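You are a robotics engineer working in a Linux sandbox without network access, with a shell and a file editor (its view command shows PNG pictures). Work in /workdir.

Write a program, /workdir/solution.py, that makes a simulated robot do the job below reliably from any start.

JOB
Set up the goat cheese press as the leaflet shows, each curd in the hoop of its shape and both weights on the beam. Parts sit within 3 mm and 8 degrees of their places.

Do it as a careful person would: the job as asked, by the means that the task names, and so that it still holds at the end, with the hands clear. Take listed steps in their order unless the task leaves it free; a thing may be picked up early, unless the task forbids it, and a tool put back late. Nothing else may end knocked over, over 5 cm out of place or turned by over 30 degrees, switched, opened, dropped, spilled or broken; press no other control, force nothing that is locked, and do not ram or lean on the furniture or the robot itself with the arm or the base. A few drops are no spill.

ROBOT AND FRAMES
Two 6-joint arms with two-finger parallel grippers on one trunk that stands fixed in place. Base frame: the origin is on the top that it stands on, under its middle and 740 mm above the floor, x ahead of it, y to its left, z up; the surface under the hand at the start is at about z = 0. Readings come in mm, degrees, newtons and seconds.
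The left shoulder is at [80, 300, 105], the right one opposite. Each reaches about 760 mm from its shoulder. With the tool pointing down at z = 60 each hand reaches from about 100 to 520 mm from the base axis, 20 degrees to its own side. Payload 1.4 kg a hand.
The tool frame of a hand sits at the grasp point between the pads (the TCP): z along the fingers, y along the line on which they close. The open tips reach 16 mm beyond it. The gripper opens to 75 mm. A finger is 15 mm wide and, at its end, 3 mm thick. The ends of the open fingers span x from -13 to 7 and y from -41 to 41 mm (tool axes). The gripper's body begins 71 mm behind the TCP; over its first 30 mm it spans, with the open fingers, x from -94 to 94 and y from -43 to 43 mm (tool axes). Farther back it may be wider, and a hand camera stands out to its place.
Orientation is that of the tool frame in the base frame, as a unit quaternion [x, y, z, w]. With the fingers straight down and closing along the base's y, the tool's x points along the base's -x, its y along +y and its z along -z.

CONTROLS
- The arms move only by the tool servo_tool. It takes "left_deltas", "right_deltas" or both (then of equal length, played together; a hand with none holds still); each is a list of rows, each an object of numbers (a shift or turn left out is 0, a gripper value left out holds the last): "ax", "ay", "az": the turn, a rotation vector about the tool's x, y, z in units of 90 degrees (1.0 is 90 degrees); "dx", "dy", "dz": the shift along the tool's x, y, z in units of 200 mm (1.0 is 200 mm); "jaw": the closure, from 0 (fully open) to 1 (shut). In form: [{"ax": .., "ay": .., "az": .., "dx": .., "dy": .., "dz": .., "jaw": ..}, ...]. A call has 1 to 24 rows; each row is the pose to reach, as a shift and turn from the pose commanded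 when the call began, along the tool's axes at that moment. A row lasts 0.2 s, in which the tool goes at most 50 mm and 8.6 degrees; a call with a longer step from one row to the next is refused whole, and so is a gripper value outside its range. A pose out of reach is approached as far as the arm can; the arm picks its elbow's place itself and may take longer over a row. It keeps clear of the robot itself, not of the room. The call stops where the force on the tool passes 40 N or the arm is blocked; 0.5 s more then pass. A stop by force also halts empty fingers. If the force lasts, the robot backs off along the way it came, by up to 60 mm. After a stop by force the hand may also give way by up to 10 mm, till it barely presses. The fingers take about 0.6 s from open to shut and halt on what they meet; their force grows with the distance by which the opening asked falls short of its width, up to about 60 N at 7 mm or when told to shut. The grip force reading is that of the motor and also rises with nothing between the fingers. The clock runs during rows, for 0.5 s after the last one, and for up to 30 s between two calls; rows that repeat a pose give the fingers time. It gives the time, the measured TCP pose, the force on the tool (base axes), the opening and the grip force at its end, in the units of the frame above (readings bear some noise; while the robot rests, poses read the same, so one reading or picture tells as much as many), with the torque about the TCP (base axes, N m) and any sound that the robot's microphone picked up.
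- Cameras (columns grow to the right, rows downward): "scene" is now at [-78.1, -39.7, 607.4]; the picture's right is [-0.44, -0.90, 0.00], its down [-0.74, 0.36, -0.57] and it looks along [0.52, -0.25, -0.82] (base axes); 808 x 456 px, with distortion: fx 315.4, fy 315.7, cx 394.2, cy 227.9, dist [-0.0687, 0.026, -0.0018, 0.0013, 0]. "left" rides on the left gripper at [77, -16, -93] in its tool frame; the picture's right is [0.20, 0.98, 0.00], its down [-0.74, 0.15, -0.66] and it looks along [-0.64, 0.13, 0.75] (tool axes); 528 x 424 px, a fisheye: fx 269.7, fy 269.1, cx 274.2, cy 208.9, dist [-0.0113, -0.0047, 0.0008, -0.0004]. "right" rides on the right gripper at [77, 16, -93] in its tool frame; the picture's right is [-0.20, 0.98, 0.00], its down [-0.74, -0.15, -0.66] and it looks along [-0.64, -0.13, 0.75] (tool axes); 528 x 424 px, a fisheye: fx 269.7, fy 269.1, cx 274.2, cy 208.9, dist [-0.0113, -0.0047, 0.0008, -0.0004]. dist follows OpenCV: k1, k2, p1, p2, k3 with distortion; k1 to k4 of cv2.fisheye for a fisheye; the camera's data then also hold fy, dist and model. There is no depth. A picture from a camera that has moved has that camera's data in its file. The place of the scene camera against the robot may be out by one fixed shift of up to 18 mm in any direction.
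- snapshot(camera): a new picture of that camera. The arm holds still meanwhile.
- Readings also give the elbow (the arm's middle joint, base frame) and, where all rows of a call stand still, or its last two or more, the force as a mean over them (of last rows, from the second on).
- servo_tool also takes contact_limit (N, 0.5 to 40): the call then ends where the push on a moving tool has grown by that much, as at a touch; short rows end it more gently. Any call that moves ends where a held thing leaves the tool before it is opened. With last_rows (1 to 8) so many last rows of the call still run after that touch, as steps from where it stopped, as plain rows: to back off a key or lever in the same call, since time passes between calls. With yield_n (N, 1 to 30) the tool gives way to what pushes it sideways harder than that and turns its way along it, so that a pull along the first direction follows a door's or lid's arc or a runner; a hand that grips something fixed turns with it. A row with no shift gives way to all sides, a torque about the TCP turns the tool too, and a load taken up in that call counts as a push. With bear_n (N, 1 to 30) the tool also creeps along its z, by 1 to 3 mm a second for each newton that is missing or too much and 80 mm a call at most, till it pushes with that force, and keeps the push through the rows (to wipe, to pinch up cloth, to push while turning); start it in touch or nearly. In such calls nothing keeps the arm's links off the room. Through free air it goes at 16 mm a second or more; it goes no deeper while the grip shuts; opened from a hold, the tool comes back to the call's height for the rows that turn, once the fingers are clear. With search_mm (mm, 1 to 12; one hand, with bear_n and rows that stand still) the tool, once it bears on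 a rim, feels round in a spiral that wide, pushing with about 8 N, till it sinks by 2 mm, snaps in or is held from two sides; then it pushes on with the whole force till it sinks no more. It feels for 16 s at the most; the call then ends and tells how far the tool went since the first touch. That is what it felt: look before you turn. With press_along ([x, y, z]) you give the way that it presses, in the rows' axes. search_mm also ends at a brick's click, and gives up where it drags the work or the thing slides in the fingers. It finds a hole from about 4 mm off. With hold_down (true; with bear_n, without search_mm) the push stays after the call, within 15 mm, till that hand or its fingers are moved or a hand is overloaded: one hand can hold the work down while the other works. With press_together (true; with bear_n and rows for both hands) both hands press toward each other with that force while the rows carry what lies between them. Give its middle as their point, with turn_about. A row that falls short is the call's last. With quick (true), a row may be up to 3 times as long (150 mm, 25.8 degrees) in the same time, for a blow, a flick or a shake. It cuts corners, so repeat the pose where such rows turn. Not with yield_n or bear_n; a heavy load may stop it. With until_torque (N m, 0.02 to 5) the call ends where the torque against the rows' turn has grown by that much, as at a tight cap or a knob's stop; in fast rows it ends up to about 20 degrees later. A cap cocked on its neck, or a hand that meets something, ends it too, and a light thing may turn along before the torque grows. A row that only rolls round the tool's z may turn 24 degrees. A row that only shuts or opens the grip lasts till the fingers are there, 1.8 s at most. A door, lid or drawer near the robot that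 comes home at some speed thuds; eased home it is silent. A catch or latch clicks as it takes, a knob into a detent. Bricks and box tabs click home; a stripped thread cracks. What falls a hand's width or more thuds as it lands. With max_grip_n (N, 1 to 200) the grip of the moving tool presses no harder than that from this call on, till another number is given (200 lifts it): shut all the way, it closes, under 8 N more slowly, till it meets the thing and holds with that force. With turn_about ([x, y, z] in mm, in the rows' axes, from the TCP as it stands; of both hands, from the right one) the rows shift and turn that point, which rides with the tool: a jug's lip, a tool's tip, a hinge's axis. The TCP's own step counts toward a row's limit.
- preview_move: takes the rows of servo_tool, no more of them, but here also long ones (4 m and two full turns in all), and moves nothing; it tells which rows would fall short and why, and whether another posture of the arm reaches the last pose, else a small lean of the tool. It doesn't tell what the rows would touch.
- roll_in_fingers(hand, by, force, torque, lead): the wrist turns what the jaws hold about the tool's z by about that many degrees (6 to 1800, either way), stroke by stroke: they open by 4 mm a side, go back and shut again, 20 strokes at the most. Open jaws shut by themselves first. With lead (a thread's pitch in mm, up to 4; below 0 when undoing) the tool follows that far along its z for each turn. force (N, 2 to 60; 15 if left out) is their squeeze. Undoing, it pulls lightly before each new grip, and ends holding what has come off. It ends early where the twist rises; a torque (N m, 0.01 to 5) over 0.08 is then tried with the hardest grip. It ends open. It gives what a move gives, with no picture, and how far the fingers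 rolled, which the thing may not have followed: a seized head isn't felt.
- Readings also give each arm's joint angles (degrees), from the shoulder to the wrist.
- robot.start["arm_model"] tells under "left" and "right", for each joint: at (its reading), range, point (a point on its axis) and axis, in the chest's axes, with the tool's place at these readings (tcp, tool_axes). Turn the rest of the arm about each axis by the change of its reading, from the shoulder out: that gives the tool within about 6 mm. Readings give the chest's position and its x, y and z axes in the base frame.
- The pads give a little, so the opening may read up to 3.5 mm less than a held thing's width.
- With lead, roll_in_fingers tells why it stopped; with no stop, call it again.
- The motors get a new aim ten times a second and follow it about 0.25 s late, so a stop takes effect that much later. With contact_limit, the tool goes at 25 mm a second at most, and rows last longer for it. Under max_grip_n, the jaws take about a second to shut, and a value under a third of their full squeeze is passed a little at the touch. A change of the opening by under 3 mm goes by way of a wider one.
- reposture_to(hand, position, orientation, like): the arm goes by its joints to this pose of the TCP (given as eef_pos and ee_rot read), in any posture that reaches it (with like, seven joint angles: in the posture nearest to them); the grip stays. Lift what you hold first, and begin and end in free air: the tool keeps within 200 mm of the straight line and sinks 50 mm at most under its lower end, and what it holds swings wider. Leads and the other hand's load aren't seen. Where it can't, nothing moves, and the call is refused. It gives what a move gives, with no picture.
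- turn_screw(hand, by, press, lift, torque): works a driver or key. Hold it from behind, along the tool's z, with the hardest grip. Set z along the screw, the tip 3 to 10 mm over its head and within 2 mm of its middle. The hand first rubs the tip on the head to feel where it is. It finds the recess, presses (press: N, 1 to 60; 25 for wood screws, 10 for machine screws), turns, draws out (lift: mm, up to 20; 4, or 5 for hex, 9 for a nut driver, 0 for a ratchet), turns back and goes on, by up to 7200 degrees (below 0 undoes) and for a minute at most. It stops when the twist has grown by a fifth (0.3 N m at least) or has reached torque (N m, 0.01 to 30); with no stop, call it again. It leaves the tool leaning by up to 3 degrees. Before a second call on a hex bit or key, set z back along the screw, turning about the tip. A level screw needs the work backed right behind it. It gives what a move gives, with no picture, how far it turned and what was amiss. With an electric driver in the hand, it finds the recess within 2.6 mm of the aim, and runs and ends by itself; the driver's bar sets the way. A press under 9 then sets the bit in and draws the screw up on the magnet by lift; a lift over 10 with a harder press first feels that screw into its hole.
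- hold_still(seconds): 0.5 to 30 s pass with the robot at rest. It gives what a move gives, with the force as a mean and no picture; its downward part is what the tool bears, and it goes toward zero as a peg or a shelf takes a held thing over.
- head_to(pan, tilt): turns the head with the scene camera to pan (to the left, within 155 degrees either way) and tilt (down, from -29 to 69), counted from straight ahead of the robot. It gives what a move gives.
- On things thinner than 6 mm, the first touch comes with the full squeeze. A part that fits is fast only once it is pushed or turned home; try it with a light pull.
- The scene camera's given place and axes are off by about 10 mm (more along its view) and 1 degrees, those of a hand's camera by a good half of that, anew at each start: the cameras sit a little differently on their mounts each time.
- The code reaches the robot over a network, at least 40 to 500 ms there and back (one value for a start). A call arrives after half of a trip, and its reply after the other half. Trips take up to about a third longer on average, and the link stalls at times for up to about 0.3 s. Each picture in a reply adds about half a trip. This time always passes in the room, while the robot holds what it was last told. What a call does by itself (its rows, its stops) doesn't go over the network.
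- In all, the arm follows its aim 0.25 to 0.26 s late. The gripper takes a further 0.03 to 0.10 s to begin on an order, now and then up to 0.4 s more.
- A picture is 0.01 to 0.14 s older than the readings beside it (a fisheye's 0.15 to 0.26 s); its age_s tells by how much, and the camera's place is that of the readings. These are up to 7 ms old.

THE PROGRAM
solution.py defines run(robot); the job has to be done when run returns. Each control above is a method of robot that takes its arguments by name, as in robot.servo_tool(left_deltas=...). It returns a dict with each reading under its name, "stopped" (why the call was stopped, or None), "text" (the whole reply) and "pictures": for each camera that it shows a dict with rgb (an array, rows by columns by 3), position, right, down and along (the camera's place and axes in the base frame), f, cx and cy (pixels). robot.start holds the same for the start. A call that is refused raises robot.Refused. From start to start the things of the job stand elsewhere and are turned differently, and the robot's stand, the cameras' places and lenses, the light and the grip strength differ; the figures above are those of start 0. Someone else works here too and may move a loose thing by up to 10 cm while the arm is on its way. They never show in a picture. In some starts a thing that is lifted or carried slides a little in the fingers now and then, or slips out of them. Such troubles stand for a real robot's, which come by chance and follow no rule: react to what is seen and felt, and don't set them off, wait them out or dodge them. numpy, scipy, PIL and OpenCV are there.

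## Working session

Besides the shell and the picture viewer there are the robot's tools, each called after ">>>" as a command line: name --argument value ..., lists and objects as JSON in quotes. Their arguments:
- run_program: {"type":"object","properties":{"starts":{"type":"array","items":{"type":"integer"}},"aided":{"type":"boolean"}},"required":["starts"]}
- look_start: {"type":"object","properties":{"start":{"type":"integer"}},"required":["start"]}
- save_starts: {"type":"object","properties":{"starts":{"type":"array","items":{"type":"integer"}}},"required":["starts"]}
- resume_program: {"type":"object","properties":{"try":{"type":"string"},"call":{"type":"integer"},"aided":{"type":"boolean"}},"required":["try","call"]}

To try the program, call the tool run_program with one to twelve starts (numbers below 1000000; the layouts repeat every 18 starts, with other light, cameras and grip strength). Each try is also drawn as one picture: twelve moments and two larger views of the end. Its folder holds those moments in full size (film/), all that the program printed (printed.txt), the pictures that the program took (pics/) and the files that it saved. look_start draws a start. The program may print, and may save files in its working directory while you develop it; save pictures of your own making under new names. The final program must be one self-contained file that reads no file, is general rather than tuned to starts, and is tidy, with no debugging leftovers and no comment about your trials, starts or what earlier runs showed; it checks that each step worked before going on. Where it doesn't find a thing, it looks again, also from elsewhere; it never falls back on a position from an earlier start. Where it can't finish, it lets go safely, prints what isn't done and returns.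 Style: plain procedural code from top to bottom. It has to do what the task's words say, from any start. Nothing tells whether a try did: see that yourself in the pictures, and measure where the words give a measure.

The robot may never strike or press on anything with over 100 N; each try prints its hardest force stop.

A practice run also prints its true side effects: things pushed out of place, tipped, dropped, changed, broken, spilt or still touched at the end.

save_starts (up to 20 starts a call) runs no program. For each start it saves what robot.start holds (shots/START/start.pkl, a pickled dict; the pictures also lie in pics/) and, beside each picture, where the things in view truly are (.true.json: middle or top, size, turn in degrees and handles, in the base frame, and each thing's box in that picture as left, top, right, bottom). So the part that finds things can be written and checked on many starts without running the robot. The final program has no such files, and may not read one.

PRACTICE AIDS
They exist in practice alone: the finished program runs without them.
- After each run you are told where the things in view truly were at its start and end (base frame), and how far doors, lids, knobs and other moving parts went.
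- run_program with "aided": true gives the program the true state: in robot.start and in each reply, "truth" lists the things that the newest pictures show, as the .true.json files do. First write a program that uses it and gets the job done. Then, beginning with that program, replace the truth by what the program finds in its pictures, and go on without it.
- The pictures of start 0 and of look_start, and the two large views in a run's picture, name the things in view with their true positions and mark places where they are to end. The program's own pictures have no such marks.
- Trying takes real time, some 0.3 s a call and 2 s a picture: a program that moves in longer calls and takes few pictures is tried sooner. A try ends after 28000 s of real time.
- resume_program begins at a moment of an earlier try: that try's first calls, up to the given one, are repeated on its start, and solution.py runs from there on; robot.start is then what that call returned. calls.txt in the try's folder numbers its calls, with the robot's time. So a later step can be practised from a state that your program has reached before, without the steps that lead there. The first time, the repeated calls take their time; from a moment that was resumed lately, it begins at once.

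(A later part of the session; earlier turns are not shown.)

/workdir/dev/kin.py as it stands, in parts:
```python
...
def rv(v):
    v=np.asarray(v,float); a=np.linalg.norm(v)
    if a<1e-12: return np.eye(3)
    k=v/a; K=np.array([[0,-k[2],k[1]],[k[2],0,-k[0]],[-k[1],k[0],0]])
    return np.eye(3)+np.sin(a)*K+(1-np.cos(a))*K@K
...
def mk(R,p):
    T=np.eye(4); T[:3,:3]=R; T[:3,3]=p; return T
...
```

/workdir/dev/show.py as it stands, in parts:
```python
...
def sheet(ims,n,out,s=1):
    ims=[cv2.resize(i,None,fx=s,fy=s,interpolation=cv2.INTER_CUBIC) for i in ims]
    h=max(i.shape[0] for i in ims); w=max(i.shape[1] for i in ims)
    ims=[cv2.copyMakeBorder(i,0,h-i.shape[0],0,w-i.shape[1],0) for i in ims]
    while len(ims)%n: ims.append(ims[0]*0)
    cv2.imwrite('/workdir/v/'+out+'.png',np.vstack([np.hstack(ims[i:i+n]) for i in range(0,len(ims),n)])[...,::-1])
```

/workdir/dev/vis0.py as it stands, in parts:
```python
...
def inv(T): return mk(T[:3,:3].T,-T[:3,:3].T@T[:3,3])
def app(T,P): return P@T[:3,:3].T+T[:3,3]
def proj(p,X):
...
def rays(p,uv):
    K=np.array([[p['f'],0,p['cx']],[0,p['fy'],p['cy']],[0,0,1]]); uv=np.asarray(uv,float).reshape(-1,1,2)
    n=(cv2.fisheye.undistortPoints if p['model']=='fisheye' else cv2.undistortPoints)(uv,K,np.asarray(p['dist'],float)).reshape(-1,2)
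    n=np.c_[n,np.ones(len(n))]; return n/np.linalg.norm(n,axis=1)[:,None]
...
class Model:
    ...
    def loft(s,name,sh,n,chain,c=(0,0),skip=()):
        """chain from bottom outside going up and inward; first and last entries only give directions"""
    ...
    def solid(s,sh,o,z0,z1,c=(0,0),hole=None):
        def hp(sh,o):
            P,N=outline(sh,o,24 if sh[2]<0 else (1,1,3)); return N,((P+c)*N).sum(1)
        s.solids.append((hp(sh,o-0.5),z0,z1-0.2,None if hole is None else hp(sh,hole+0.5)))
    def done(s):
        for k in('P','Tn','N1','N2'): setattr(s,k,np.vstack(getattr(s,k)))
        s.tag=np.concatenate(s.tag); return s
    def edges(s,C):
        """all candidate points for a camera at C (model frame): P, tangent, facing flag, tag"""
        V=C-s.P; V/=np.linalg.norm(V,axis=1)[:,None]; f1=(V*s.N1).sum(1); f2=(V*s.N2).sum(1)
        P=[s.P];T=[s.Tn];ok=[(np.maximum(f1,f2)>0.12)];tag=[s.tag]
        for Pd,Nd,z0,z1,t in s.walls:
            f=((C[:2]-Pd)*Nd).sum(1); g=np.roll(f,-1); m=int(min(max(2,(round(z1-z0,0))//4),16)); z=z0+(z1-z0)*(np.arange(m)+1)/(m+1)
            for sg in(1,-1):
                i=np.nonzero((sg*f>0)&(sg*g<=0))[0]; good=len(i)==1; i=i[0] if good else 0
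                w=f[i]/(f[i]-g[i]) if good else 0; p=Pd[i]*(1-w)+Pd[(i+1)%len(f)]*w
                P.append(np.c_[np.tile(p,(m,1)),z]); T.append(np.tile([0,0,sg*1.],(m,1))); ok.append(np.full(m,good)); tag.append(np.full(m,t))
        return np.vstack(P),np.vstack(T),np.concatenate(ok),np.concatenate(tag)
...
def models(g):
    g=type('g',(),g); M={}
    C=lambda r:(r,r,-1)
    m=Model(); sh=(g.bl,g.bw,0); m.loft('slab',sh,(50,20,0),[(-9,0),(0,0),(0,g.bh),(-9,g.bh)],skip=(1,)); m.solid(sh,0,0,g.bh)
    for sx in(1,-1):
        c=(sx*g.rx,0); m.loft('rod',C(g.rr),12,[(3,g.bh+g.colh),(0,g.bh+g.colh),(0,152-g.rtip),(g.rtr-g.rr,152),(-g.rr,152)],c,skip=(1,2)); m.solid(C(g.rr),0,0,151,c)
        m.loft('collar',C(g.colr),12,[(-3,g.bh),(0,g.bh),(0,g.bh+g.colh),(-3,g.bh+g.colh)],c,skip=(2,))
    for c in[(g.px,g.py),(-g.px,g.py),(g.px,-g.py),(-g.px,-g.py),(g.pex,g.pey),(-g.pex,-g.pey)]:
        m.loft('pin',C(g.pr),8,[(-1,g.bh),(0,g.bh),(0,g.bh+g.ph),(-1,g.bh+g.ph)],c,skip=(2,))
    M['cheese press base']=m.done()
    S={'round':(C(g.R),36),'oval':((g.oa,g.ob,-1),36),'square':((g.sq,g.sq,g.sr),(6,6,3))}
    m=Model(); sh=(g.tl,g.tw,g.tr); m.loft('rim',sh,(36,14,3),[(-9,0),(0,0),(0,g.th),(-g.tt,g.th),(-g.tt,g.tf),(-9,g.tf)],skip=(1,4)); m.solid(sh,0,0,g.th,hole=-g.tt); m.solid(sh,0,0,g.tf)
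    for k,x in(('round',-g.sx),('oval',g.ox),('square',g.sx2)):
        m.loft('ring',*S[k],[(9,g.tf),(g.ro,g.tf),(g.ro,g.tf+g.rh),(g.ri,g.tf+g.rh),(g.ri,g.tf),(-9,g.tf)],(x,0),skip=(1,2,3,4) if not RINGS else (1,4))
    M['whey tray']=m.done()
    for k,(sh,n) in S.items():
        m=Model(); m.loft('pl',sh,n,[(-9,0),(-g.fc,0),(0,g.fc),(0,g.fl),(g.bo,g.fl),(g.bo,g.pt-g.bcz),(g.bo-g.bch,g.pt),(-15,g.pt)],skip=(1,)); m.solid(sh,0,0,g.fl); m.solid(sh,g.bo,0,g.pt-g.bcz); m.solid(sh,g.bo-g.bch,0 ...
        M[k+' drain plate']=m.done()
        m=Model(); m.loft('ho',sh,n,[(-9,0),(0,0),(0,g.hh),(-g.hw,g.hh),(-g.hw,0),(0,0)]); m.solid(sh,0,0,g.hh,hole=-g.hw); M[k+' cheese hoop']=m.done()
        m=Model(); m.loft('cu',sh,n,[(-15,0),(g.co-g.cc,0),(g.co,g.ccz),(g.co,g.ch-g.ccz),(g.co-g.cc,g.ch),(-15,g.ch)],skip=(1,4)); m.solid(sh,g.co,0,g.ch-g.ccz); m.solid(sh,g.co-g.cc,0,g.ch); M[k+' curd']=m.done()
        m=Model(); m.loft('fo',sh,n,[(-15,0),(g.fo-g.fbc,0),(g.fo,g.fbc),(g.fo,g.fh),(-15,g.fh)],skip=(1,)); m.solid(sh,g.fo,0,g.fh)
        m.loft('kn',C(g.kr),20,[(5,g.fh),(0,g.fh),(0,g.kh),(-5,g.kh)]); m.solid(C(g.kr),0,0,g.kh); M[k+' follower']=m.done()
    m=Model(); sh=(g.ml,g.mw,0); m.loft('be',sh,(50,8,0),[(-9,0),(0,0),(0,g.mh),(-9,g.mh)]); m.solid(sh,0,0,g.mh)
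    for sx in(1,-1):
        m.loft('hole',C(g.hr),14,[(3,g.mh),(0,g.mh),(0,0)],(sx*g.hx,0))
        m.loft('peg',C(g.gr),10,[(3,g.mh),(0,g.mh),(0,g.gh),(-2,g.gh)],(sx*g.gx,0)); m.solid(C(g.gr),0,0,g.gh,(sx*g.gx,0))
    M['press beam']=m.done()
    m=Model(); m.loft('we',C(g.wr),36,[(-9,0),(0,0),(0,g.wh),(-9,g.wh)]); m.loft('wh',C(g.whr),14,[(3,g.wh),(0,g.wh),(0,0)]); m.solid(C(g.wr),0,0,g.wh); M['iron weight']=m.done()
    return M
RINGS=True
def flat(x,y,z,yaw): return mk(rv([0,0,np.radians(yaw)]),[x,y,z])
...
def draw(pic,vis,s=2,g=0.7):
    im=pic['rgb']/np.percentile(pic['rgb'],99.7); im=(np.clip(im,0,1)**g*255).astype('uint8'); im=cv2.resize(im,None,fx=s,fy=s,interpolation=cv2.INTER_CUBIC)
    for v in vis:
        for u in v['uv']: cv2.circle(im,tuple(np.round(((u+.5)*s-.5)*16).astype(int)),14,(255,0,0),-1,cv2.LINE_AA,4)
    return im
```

View /workdir/v/a.png

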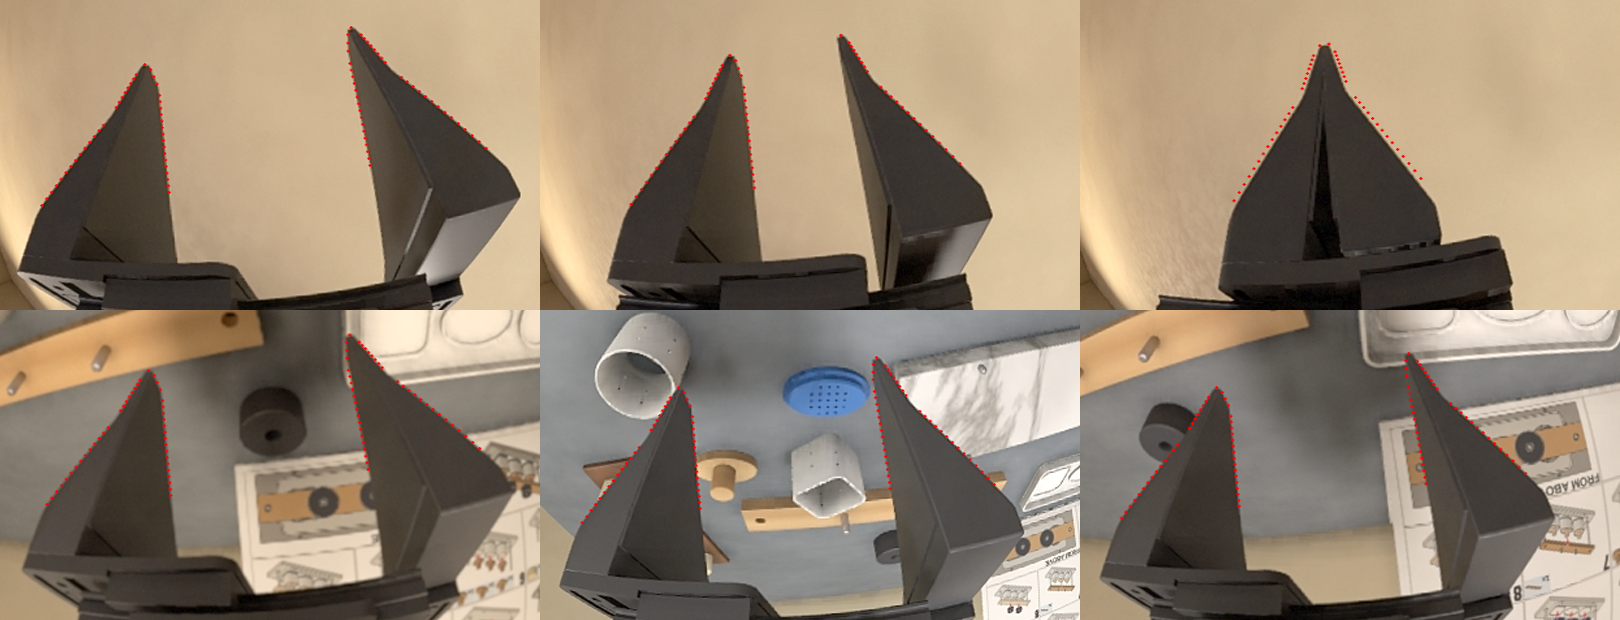

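```bash
cd /workdir/dev
cat > vis1.py <<'E'
from vis0 import *
from scipy.ndimage import map_coordinates
COL={'base':(.8,.78,.75),'tray':(.8,.78,.75),'plate':(.2,.38,.72),'hoop':(.8,.79,.77),'curd':(.88,.82,.62),'follower':(.8,.58,.36),'beam':(.8,.58,.36),'weight':(.14,.14,.15),'board':(.42,.27,.18)}
TABLE=np.array([.36,.38,.39]); STEEL=np.array([.6,.6,.6])
def shade(nz): return np.where(nz>0,.62+.38*nz,.62+.3*nz)
FV=np.array([[6.8,2.9,15.9],[7.1,7.5,-11.4],[7.1,24.8,-52.7],[7,25,-66],[6.9,.3,16.9],[-4.8,0,15],[-39.6,.5,-23]])
X0=mk(Rot.from_matrix(np.array([[-0.2035,0.979,0],[-0.739,-0.1536,-0.6558],[-0.642,-0.1335,0.755]]).T).as_matrix(),[77.1,15.8,-93.2])
def fmask(p,X,o,pad=3):
    H,W=p['rgb'].shape[:2]; m=np.zeros((H,W),'u1')
    if p['model']!='fisheye': return m==0
    for s in(-1,1):
        for hull in([[7,3,16],[7,7.5,-11.4],[7,0,17],[-5,0,16],[-30,0,-12],[7,0,-12]],[[7,7.5,-11.4],[7,26,-53],[7,27,-72],[7,0,-72],[7,0,-11],[-30,0,-12],[-62,0,-48],[-62,20,-48]]):
            V=np.array(hull,float)*[1,s,1]+[0,s*o/2,0]; V=np.vstack([V]+[(V+np.roll(V,k,0))/2 for k in(1,2,3)])
            cv2.fillConvexPoly(m,cv2.convexHull(proj(p,app(inv(X),V)).round().astype('i4')),1)
    m[305:]=1; m=cv2.dilate(m,np.ones((2*pad+1,)*2,'u1'))
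    yy,xx=np.mgrid[:H,:W]; m[np.hypot(xx-p['cx'],yy-p['cy'])>262]=1
    return m==0
def cast(model,P,C):
    D=C-P; L=np.linalg.norm(D,axis=1); hid=np.zeros(len(P),bool); tb=np.full(len(P),-1e3); top=np.ones(len(P))
    def span(h):
        N,d=h; a=D[:,:2]@N.T; b=d-P[:,:2]@N.T; t=b/np.where(np.abs(a)<1e-9,1e-9,a)
        return np.where(a<0,t,-99).max(1),np.where(a>=0,t,99).min(1)
    for h,z0,z1,hole in model.solids:
        ta,tz=(z0-P[:,2])/D[:,2],(z1-P[:,2])/D[:,2]; lo,hi=span(h); zt=np.maximum(ta,tz)
        lo=np.maximum(lo,np.minimum(ta,tz)); hi=np.minimum(np.minimum(hi,zt),1)
        if hole is not None:
            l2,h2=span(hole); hi=np.where((h2>=hi)&(l2<hi),l2,hi)
        hit=hi>lo; hid|=hit&(hi*L>0.3); b=hit&(hi*L>tb); tb[b]=(hi*L)[b]; top[b]=(hi==zt)[b]
    return hid,tb,top
def edges2(m,C):
    P,T,ok,tag=m.edges(C); n=len(m.P); V=C-m.P; f1=(V*m.N1).sum(1)>0; f2=(V*m.N2).sum(1)>0
    # side A: face1 (lower), side B: face2 ; nan = background
    A=np.r_[np.where(f1,shade(m.N1[:,2]),np.nan),np.full(len(P)-n,np.nan)]; B=np.r_[np.where(f2,shade(m.N2[:,2]),np.nan),np.full(len(P)-n,.62)]
    # when only one face shows, it stays on its own side
    return P,T,ok,tag,A,B
def visible2(M,objs,Tc,pic,mask):
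    Ti=inv(Tc); H,W=pic['rgb'].shape[:2]; out=[]; Ci=[app(inv(T),Tc[:3,3]) for n,T in objs]
    for k,(n,T) in enumerate(objs):
        m=M[n]; P,Tn,ok,tag,A,B=edges2(m,Ci[k]); X=app(Ti@T,P); uv=proj(pic,X)
        ok=ok&(X[:,2]>0.3*np.linalg.norm(X,axis=1))&(uv[:,0]>3)&(uv[:,0]<W-4)&(uv[:,1]>3)&(uv[:,1]<H-4)
        idx=np.nonzero(ok)[0]; idx=idx[mask[uv[idx,1].round().astype(int),uv[idx,0].round().astype(int)]]
        bg=np.tile(TABLE,(len(idx),1)); tb=np.full(len(idx),-999.); hid=np.zeros(len(idx),bool)
        for j,(n2,T2) in enumerate(objs):
            if not len(idx): break
            h,t,top=cast(M[n2],app(inv(T2)@T,P[idx]),Ci[j]); hid|=h; b=t>tb; tb[b]=t[b]; bg[b]=np.outer(.62+.38*top[b],COL[n2.split()[-1]])
        idx=idx[~hid]; bg=bg[~hid]
        steel=np.array([x[:3] in('rod','pin','col','peg') for x in m.names])[tag[idx]]
        c=np.where(steel[:,None],STEEL,COL[n.split()[-1]])
        ca=np.where(np.isnan(A[idx,None]),bg,A[idx,None]*c); cb=np.where(np.isnan(B[idx,None]),bg,B[idx,None]*c)
        t=proj(pic,app(Ti@T,P[idx]+0.1*Tn[idx]))-uv[idx]; t/=np.linalg.norm(t,axis=1)[:,None]+1e-12
        out.append(dict(idx=idx,P=P[idx],uv=uv[idx],n=np.c_[t[:,1],-t[:,0]],tag=tag[idx],e=(cb-ca)/(ca+cb).mean(1)[:,None]*2,steel=steel))
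    return out
def prep(p):
    im=p['rgb'].astype('f4'); return cv2.GaussianBlur(im,(0,0),.6)
def profile(im,uv,n,s):
    q=(uv[:,None]+n[:,None]*s[None,:,None]).astype('f4'); t=np.c_[-n[:,1],n[:,0]].astype('f4')[:,None]
    return sum(cv2.remap(im,q+t*k,None,cv2.INTER_LINEAR,borderMode=cv2.BORDER_REPLICATE) for k in(-1,0,1))/3
def response(im,v,rng):
    s=np.arange(-rng-.75,rng+.76,.25); a=profile(im,v['uv'],v['n'],s); g=(a[:,6:]-a[:,:-6])/(a.mean((1,2))+8)[:,None,None]
    en=np.linalg.norm(v['e'],axis=1); return s[3:-3],(g*(v['e']/(en[:,None]+1e-6))[:,None]).sum(2),en
def measure(im,v,rng):
    s,r,en=response(im,v,rng); pk=(r[:,1:-1]>=r[:,2:])&(r[:,1:-1]>r[:,:-2])
    sc=np.where(pk,r[:,1:-1],0)*np.exp(-.5*(s[1:-1]/rng)**2*2); j=sc.argmax(1)+1; i=np.arange(len(j)); a,b,c=r[i,j-1],r[i,j],r[i,j+1]
    d=s[j]+.25*np.clip(.5*(a-c)/np.minimum(a-2*b+c,-1e-9),-.5,.5)
    return d,(sc.max(1)>0.02)*np.clip(b/.2,0,1)*(en>.12)
def coarse(im,pic,vis,Tc,span=.09,step=.006,roll=(-.06,-.03,0,.03,.06)):
    uv=np.vstack([v['uv'] for v in vis]); n=np.vstack([v['n'] for v in vis]); e=np.vstack([v['e'] for v in vis]); k=np.linalg.norm(e,axis=1)>.3
    uv,n,e=uv[k],n[k],e[k]; sel=np.random.default_rng(0).permutation(len(uv))[:300]; uv,n,e=uv[sel],n[sel],e[sel]; e=e/np.linalg.norm(e,axis=1)[:,None]
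    b=cv2.GaussianBlur(np.log(im+8),(0,0),1.5); d=rays(pic,uv); g=np.arange(-span,span+1e-6,step)
    W=np.array([[a,c,r] for a in g for c in g for r in np.arange(-.06,.061,.012)]); Rm=Rot.from_rotvec(W).as_matrix()
    q=proj(pic,np.einsum('kji,nj->kni',Rm,d)).astype('f4'); n=n.astype('f4')
    f=lambda z:cv2.remap(b,z,None,cv2.INTER_LINEAR,borderMode=cv2.BORDER_REPLICATE)
    sc=np.clip(((f(q+1.5*n)-f(q-1.5*n))*e).sum(2),-.1,.3).mean(1); return Tc@mk(Rm[sc.argmax()],[0,0,0]),sc.max()
E
cat > ba.py <<'E'
from vis1 import *; from show import *; import json,sys,vis0
import scipy.sparse as sp
MOUNT={0:[-5.9,-1.4,-1.6,.1,.6,.1],1:[-6,-1.3,3.1,-.2,-.3,.3],2:[2.3,4.7,7.7,.7,-.1,.6],3:[-.5,.9,2.5,.2,-.4,-.6]}
W2={0:(560,-330),1:(555,-385),2:None,3:None}
def load():
    S={};D=[]
    for st,f in[(0,'004_start0'),(1,'005_start1'),(2,'005_start2'),(3,'005_start3')]:
        L=pickle.load(open(f'../runs/{f}/log.pkl','rb')); tr={}
        for e in L:
            for t in e['truth']: tr[t['name'],tuple(t['centre']) if 'weight' in t['name'] else 0]=t
        S[st]=[[t['name'],np.r_[t['centre'][:2],t['yaw']],t['foot_top_z'][0]] for t in tr.values() if 'board' not in t['name']]
        m=np.array(MOUNT[st]); X=mk(rv(m[3:]/100)@X0[:3,:3],X0[:3,3]+m[:3]+[1,0,-1.5])
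        for e in L:
            if e['label'] in('jaw','grip'): continue
            p=e['pics']['right']; r=e['read']; Tr=mk(Rot.from_quat(r['right_ee_rot']).as_matrix(),r['right_eef_pos'])
            D.append(dict(st=st,p=p,r=r,Tr=Tr,X=X,T=Tr@X,label=e['label'],mask=fmask(p,X,75)))
    return S,D
def objs_of(S,st): return [(n,flat(x[0],x[1],z,x[2])) for n,x,z in S[st]]
def jac(p,Tc,T,v):
    Pw=app(T,v['P']); X=app(inv(Tc),Pw); u=proj(p,X)
    g=np.stack([((proj(p,X+.01*e)-u)*v['n']).sum(1)/.01 for e in np.eye(3)],1)
    gw=g@Tc[:3,:3].T
    return np.c_[-g,-np.cross(X,g)],np.c_[gw[:,:2],np.cross(Pw-T[:3,3],gw)[:,2]*np.pi/180],gw@T[:3,:3]
if __name__=='__main__':
    S,D=load(); M=models(G); print({k:len(v) for k,v in S.items()})
    for d in D:
        im=prep(d['p']); ob=objs_of(S,d['st'])
        d['T'],sc=coarse(im,d['p'],visible2(M,ob,d['T'],d['p'],d['mask']),d['T'])
        for rng in(7,6,5,4,3):
            Js=[];rs=[];ws=[]
            for (n,T),v in zip(ob,visible2(M,ob,d['T'],d['p'],d['mask'])):
                if not len(v['P']): continue
                r,w=measure(im,v,rng); Js.append(jac(d['p'],d['T'],T,v)[0]); rs.append(r); ws.append(w)
            Jm=np.vstack(Js);r=np.concatenate(rs);w0=np.concatenate(ws); dx=np.zeros(6)
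            for _ in range(5):
                w=w0/(1+((r-Jm@dx)/(rng/3))**2); dx=np.linalg.solve(Jm.T@(Jm*w[:,None])+np.diag([.1]*3+[100]*3),Jm.T@(w*r))
            d['T']=d['T']@mk(rv(dx[3:]),dx[:3])
        print(d['st'],d['label'],round(sc,2),np.median(np.abs(r[w0>0])).round(2),end=' | ')
    pickle.dump((S,[d['T'] for d in D],G),open('ba0.pkl','wb'))
    sheet([draw(D[i]['p'],visible2(M,objs_of(S,D[i]['st']),D[i]['T'],D[i]['p'],D[i]['mask']),1.5)[:450] for i in(3,6,9,19)],2,'a')
E
time python3 ba.py
```

```text
{0: 17, 1: 17, 2: 18, 3: 17}
0 over 0.2 0.59 | 0 over 0.18 0.71 | 0 over 0.22 0.53 | 0 base 0.17 0.63 | 0 base 0.13 0.68 | 0 base 0.16 0.73 | 0 whey tray 0.18 0.68 | 0 round drain plate 0.19 0.62 | 0 round cheese hoop 0.12 0.74 | 0 round curd 0.24 0.27 | 0 round follower 0.19 0.62 | 0 oval drain plate 0.16 0.59 | 0 oval cheese hoop 0.19 0.58 | 0 oval curd 0.27 0.67 | 0 oval follower 0.14 0.97 | 0 square drain plate 0.17 0.77 | 0 square cheese hoop 0.13 0.83 | 0 square curd 0.22 0.33 | 0 square follower 0.22 0.91 | 0 press beam 0.21 0.77 | 0 iron weight 0.25 0.64 | 1 rand 0.17 0.62 | 1 rand 0.2 0.46 | 1 rand 0.16 0.53 | 1 rand 0.19 0.46 | 1 rand 0.18 0.58 | 1 rand 0.18 0.55 | 1 rand 0.18 0.56 | 1 rand 0.17 0.54 | 1 rand 0.14 0.48 | 1 rand 0.18 0.58 | 1 rand 0.17 0.58 | 1 rand 0.16 0.52 | 1 rand 0.16 0.6 | 1 rand 0.16 0.66 | 1 rand 0.18 0.57 | 1 rand 0.18 0.51 | 1 rand 0.15 0.44 | 1 rand 0.2 0.58 | 1 rand 0.16 0.41 | 1 rand 0.14 0.5 | 1 rand 0.14 0.63 | 1 rand 0.2 0.46 | 1 rand 0.2 0.32 | 1 rand 0.22 0.55 | 1 rand 0.16 0.54 | 1 rand 0.16 0.51 | 1 c 0.17 0.72 | 1 c 0.15 0.72 | 1 c 0.16 0.72 | 1 c 0.15 0.72 | 1 c 0.15 0.71 | 1 c 0.15 0.71 | 1 c 0.14 0.7 | 1 c 0.16 0.73 | 1 c 0.15 0.72 | 1 c 0.15 0.7 | 1 c 0.15 0.7 | 1 c 0.16 0.74 | 1 c 0.16 0.73 | Traceback (most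 recent call last):
  File "/workdir/dev/ba.py", line 28, in <module>
    d['T'],sc=coarse(im,d['p'],visible2(M,ob,d['T'],d['p'],d['mask']),d['T'])
                               ~~~~~~~~^^^^^^^^^^^^^^^^^^^^^^^^^^^^^^
  File "/workdir/dev/vis1.py", line 45, in visible2
    h,t,top=cast(M[n2],app(inv(T2)@T,P[idx]),Ci[j]); hid|=h; b=t>tb; tb[b]=t[b]; bg[b]=np.outer(.62+.38*top[b],COL[n2.split()[-1]])
                 ~^^^^
KeyError: 'cheese press leaflet'

real	1m10.730s
user	1m0.614s
sys	0m11.466s
```

View /workdir/v/a.png

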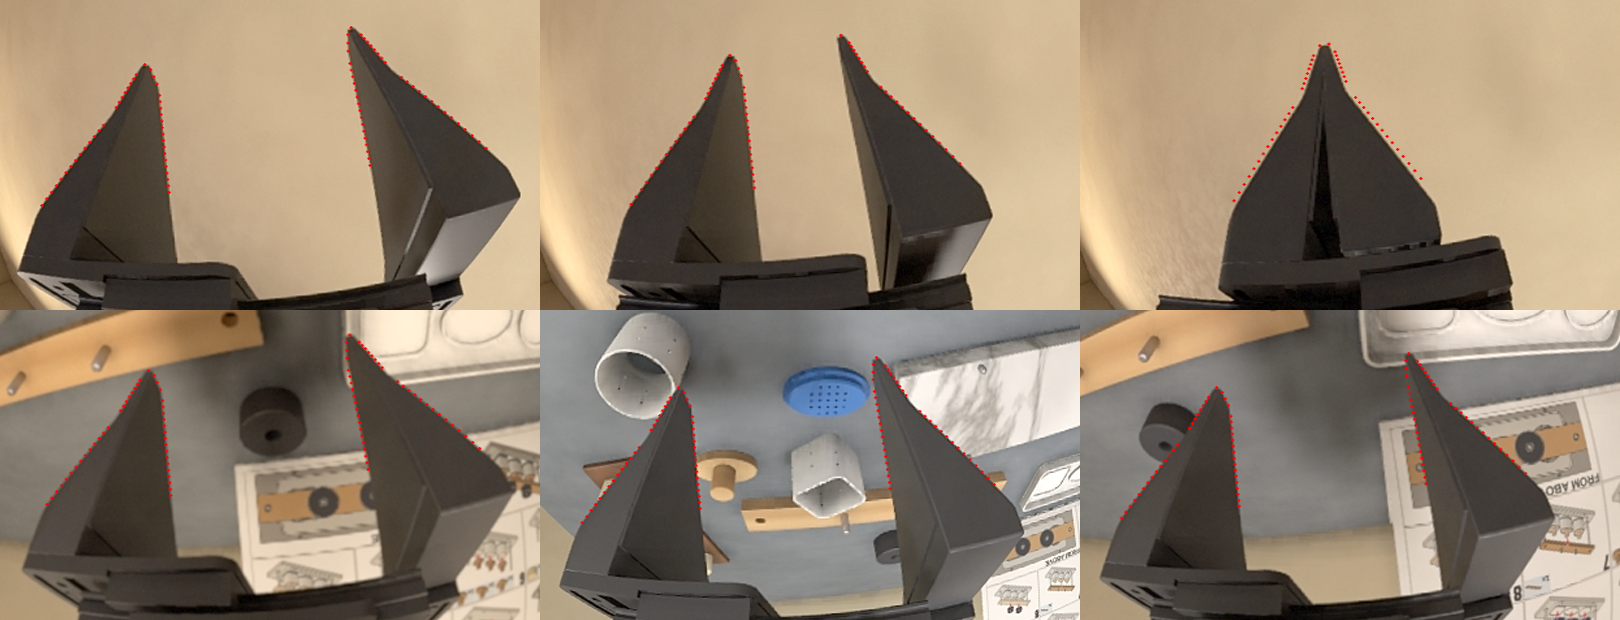

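```bash
cd /workdir/dev; python3 - <<'E'
import pickle
for f in ['004_start0','005_start1','005_start2','005_start3']:
    L=pickle.load(open(f'../runs/{f}/log.pkl','rb'))
    print(f,{str(t) for e in L for t in e['truth'] if 'leaf' in t['name'] or 'board' in t['name']})
s=open('ba.py').read()
s=s.replace("if 'board' not in t['name']]","""if 'board' not in t['name'] and 'leaf' not in t['name']]
        a=np.array(tr['oval curd',0]['centre'][:2])-tr['square curd',0]['centre'][:2]
        S[st].append(['curd board',np.r_[tr['round curd',0]['centre'][:2],np.degrees(np.arctan2(a[1],a[0]))-90],0])""")
s=s.replace("print(d['st'],d['label'],round(sc,2),np.median(np.abs(r[w0>0])).round(2),end=' | ')","print(np.median(np.abs(r[w0>0])).round(2),end=' ')")
open('ba.py','w').write(s)
s=open('vis0.py').read()
s=s.replace("    return M\n","    m=Model(); sh=(42.5,125,0); m.loft('bo',sh,(14,36,0),[(-9,0),(0,0),(0,8),(-9,8)]); m.solid(sh,0,0,8); M['curd board']=m.done()\n    return M\n")
open('vis0.py','w').write(s)
E
time python3 ba.py
```

```text
004_start0 set()
005_start1 set()
005_start2 {"{'name': 'cheese press leaflet', 'centre': [660.0, -120.0, 133.0], 'size': [420.0, 193.0, 265.0], 'yaw': -82.0, 'tilt': 0, 'foot_top_z': [0.0, 265.0]}"}
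005_start3 set()
{0: 18, 1: 18, 2: 18, 3: 18}
0.59 0.7 0.5 0.65 0.67 0.7 0.68 0.62 0.77 0.4 0.62 0.64 0.58 0.33 0.95 0.77 0.8 0.46 0.91 0.77 0.64 0.62 0.46 0.53 0.48 0.58 0.54 0.53 0.54 0.48 0.54 0.58 0.52 0.6 0.65 0.58 0.49 0.44 0.58 0.41 0.5 0.6 0.44 0.37 0.54 0.54 0.51 0.69 0.69 0.68 0.69 0.68 0.7 0.7 0.69 0.7 0.67 0.7 0.73 0.71 0.75 0.53 0.55 0.42 0.53 0.54 0.56 0.68 0.64 0.52 0.55 0.6 0.62 0.58 0.61 0.54 0.5 0.59 0.5 0.51 0.58 0.59 0.36 0.61 0.55 0.49 0.7 0.74 0.71 0.7 0.7 0.7 0.7 0.74 0.72 0.69 0.69 0.67 0.69 0.58 0.65 0.49 0.66 0.39 0.67 0.56 0.58 0.67 0.75 0.6 0.67 0.51 0.7 0.68 0.74 0.51 0.6 0.64 0.55 0.54 0.61 0.66 0.38 0.56 0.62 0.86 0.84 0.89 0.86 0.84 0.82 0.85 0.83 0.85 0.84 0.88 0.88 0.82 
real	2m34.205s
user	2m18.360s
sys	0m23.904s
```

View /workdir/v/a.png

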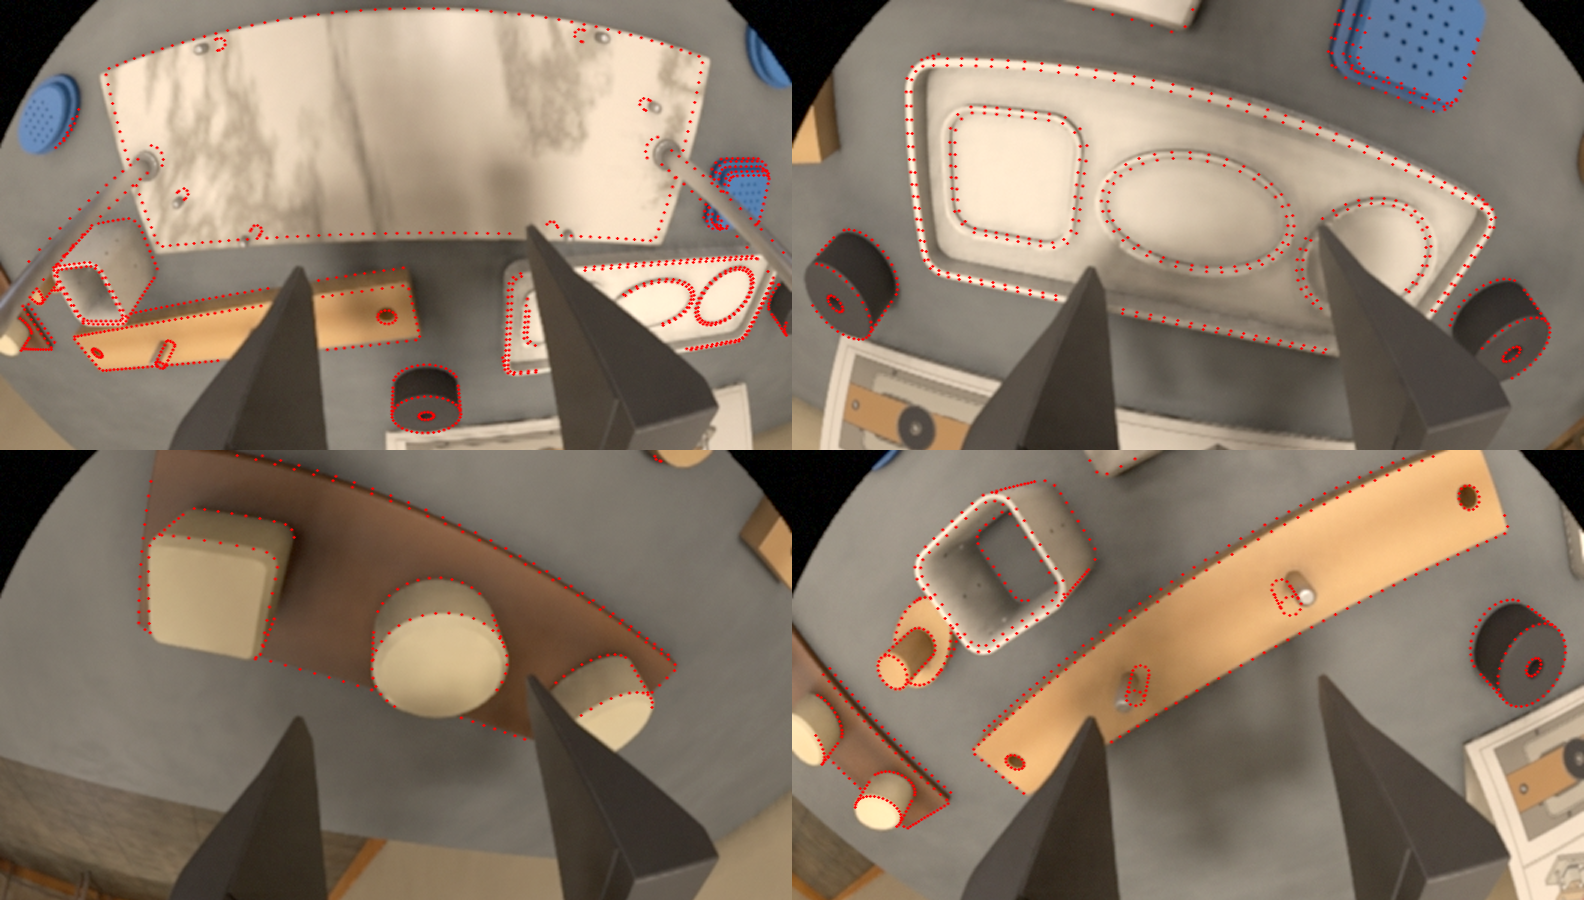

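```bash
cd /workdir/dev; sed -i "s/>262\]=1/>280]=1/" vis1.py; sed -i "s/(-15,g.ch)\],skip=(1,4))/(-15,g.ch)],skip=(1,))/; s/(-9,g.bh)\],skip=(1,))/(-9,g.bh)])/; s/(-9,g.tf)\],skip=(1,4)); m.solid(sh,0,0,g.th/(-9,g.tf)]); m.solid(sh,0,0,g.th/; s/skip=(1,2,3,4) if not RINGS else (1,4)/skip=()/; s/m=int(min(max(2,(round(z1-z0,0))\/\/4),16))/m=16 if z1-z0>80 else 6 if z1-z0>17 and z0!=0 or z1>25 else 2/" vis0.py
cat > ba2.py <<'E'
from ba import *
S,D=load(); S0=[[x.copy() for n,x,z in S[k]] for k in range(4)]
S,Ts,g=pickle.load(open(sys.argv[1],'rb')); g=dict(g)
if sys.argv[1]=='ba0.pkl': g.update(bh=20,px=95,py=53.5,pex=124,pey=27,rx=143,gx=45,gr=3.5,mh=20,ri=1.5,ro=4)
g.update(eval(sys.argv[3]) if len(sys.argv)>3 else {})
for d,T in zip(D,Ts): d['T']=T; d['im']=prep(d['p'])
keys=[k for k in g if k not in('bc','wc','hp','hd','rtip')]
oi={};n=len(keys)
for st in S:
    for k in range(len(S[st])): oi[st,k]=n; n+=3
N=n
for it,rng in enumerate(eval(sys.argv[2])):
    M=models(g); Mp={}
    for k in keys:
        M2=models({**g,k:g[k]+.01})
        for nm in M:
            if np.abs(M2[nm].P-M[nm].P).max()>1e-6: Mp.setdefault(nm,[]).append((keys.index(k),M2[nm]))
    H=np.zeros((N,N)); b=np.zeros(N); back=[]; allr=[]; stat={}
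    for d in D:
        ob=objs_of(S,d['st']); rows=[];rs=[];ws=[]
        for k,((nm,T),v) in enumerate(zip(ob,visible2(M,ob,d['T'],d['p'],d['mask']))):
            if not len(v['P']): continue
            r,w=measure(d['im'],v,rng); jc,jo,gp=jac(d['p'],d['T'],T,v); A=np.zeros((len(r),N+6)); A[:,N:]=jc; A[:,oi[d['st'],k]:oi[d['st'],k]+3]=jo
            C=app(inv(T),d['T'][:3,3])
            for j,m2 in Mp.get(nm,[]): A[:,j]=((m2.edges(C)[0][v['idx']]-v['P'])*gp).sum(1)/.01
            dist=np.linalg.norm(v['P']-C,axis=1); w=w*np.clip(200/dist,0,1.5)**2*(.2 if d['label']=='c' else 1)
            A[:,:len(keys)]=np.clip(A[:,:len(keys)],-9,9)
            rows.append(A); rs.append(r); ws.append(w)
            for t,rr,ww,dd in zip(v['tag'],r,w,dist):
                if dd<260: stat.setdefault(M[nm].names[t],[]).append((rr,ww))
        A=np.vstack(rows); r=np.concatenate(rs); w=np.concatenate(ws)/(1+(r/(rng/3))**2); allr.append(r[w>0.05])
        h=A.T@(A*w[:,None]); c=A.T@(w*r); Hi=np.linalg.inv(h[N:,N:]+np.diag([.05]*3+[100]*3))
        H+=h[:N,:N]-h[:N,N:]@Hi@h[N:,:N]; b+=c[:N]-h[:N,N:]@Hi@c[N:]; back.append((Hi,h[N:,:N],c[N:]))
    for j in range(len(keys)): H[j,j]+=1
    for (st,k),j in oi.items():
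        w=20 if 'board' not in S[st][k][0] else .1
        for a in range(3): H[j+a,j+a]+=w; b[j+a]+=w*(S0[st][k][a]-S[st][k][1][a])
    dx=np.linalg.solve(H,b)*(1.3 if it>0 else 1)
    for j,k in enumerate(keys): g[k]+=dx[j]
    for (st,k),j in oi.items(): S[st][k][1]=S[st][k][1]+dx[j:j+3]
    for d,(Hi,h,c) in zip(D,back):
        e=Hi@(c-h@dx); d['T']=d['T']@mk(rv(e[3:]),e[:3])
    print(it,np.median(np.abs(np.concatenate(allr))).round(3),end=' ')
print({k:round(float(v),2) for k,v in g.items()})
print({k:(len(v),round(float(np.mean([x[1]>0 for x in v])),2),round(float(np.median([x[0] for x in v if x[1]>0] or [9])),2),round(float(np.median([abs(x[0]) for x in v if x[1]>0] or [9])),2)) for k,v in stat.items()})
pickle.dump((S,[d['T'] for d in D],g),open('ba1.pkl','wb'))
M=models(g)
sheet([draw(D[i]['p'],visible2(M,objs_of(S,D[i]['st']),D[i]['T'],D[i]['p'],D[i]['mask']),1.5)[:450] for i in(4,6,9,19)],2,'a')
E
time python3 ba2.py ba0.pkl "[4,4,3,3,3,2.5,2.5,2,2,2]"
```

```text
0 0.57 1 0.287 2 0.24 3 0.23 4 0.218 5 0.216 6 0.208 7 0.201 8 0.198 9 0.199 {'bl': 157.65, 'bw': 59.64, 'bh': 20.73, 'bc': 1.0, 'rx': 139.98, 'rr': 5.0, 'rtip': 4.0, 'rtr': 3.23, 'colr': 8.68, 'colh': 3.0, 'px': 90.13, 'py': 54.38, 'pex': 124.64, 'pey': 24.95, 'pr': 2.92, 'ph': 6.0, 'tl': 120.98, 'tw': 50.16, 'tr': 13.09, 'tt': 3.9, 'th': 13.31, 'tf': 2.74, 'sx': 78.06, 'sx2': 77.99, 'ox': 1.05, 'ri': -0.41, 'ro': 4.46, 'rh': 4.46, 'R': 28.58, 'oa': 35.13, 'ob': 22.63, 'sq': 26.17, 'sr': 10.58, 'fl': 6.21, 'fc': 0.59, 'bo': -3.92, 'bch': 1.22, 'bcz': 1.36, 'pt': 14.04, 'hw': 2.34, 'hh': 49.65, 'co': -4.28, 'cc': -0.17, 'ccz': -0.22, 'ch': 26.96, 'fo': -3.8, 'fh': 11.29, 'fbc': 3.23, 'kr': 10.87, 'kh': 38.64, 'ml': 158.06, 'mw': 23.99, 'mh': 14.87, 'hx': 140.01, 'hr': 5.56, 'gx': 45.04, 'gr': 4.23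, 'gh': 38.38, 'wr': 27.22, 'wh': 28.19, 'whr': 7.16, 'wc': 0.7, 'hp': 7.5, 'hd': 1.0}
{'rod3': (1020, 0.7, -0.03, 0.63), 'rods1': (3458, 0.46, 0.15, 0.25), 'ho2': (638, 0.98, -0.12, 0.19), 'ho3': (607, 0.98, -0.1, 0.24), 'slab2': (4838, 0.99, 0.05, 0.17), 'collar1': (447, 1.0, 0.3, 0.32), 'pin1': (823, 1.0, 0.7, 0.7), 'pins1': (2966, 0.93, -0.05, 0.13), 'rim2': (641, 1.0, 0.04, 0.14), 'rim3': (606, 0.2, -0.08, 0.2), 'be1': (270, 1.0, -0.19, 0.28), 'be2': (614, 1.0, -0.0, 0.1), 'hole1': (252, 0.53, -0.11, 0.17), 'rim1': (355, 0.96, 0.27, 0.28), 'pl2': (183, 0.85, -0.22, 0.24), 'pl3': (399, 1.0, 0.07, 0.16), 'pl4': (192, 0.83, -0.32, 0.36), 'pl5': (343, 0.69, -0.24, 0.41), 'pl6': (359, 0.84, 0.05, 0.21), 'ho1': (86, 0.44, 0.2, 0.22), 'hos1': (124, 0.96, 0.09, 0.16), 'slab1': (147, 0.42, 0.76, 0.76), 'rim4': (105, 0.86, -0.22, 0.26), 'ring1': (258, 0.52, 0.09, 0.3), 'ring2': (293, 0.58, -0.04, 0.35), 'ring3': (261, 0.43, 0.74, 0.9), 'ring4': (242, 0.49, -0.36, 0.41), 'rims1': (12, 0.92, 0.53, 0.55), 'pls2': (49, 0.92, -0.8, 0.8), 'pls4': (33, 0.67, -0.83, 0.83), 'we1': (82, 1.0, -0.04, 0.21), 'we2': (150, 0.87, -0.06, 0.21), 'wh1': (73, 0.49, -0.06, 0.4), 'wes1': (46, 1.0, 0.12, 0.19), 'fo3': (251, 0.99, 0.01, 0.12), 'kn2': (179, 0.94, 0.05, 0.27), 'ho4': (97, 0.54, -0.09, 0.79), 'cu2': (140, 0.05, 1.74, 1.79), 'cu3': (248, 0.53, -0.06, 0.28), 'cu4': (304, 0.99, -0.08, 0.2), 'cus2': (103, 0.88, 0.03, 0.17), 'fos2': (34, 1.0, 0.09, 0.23), 'bo1': (98, 1.0, 0.15, 0.19), 'bo2': (191, 0.96, 0.28, 0.49), 'fo2': (102, 0.12, -0.66, 0.73), 'kn1': (82, 0.83, 0.03, 0.15), 'kns1': (92, 0.75, -0.05, 0.21), 'peg1': (28, 0.75, 0.12, 0.15), 'peg2': (66, 0.77, 1.28, 1.28), 'pegs1': (65, 0.95, -0.34, 0.34)}
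real	2m44.501s
user	4m40.679s
sys	0m1.471s
```

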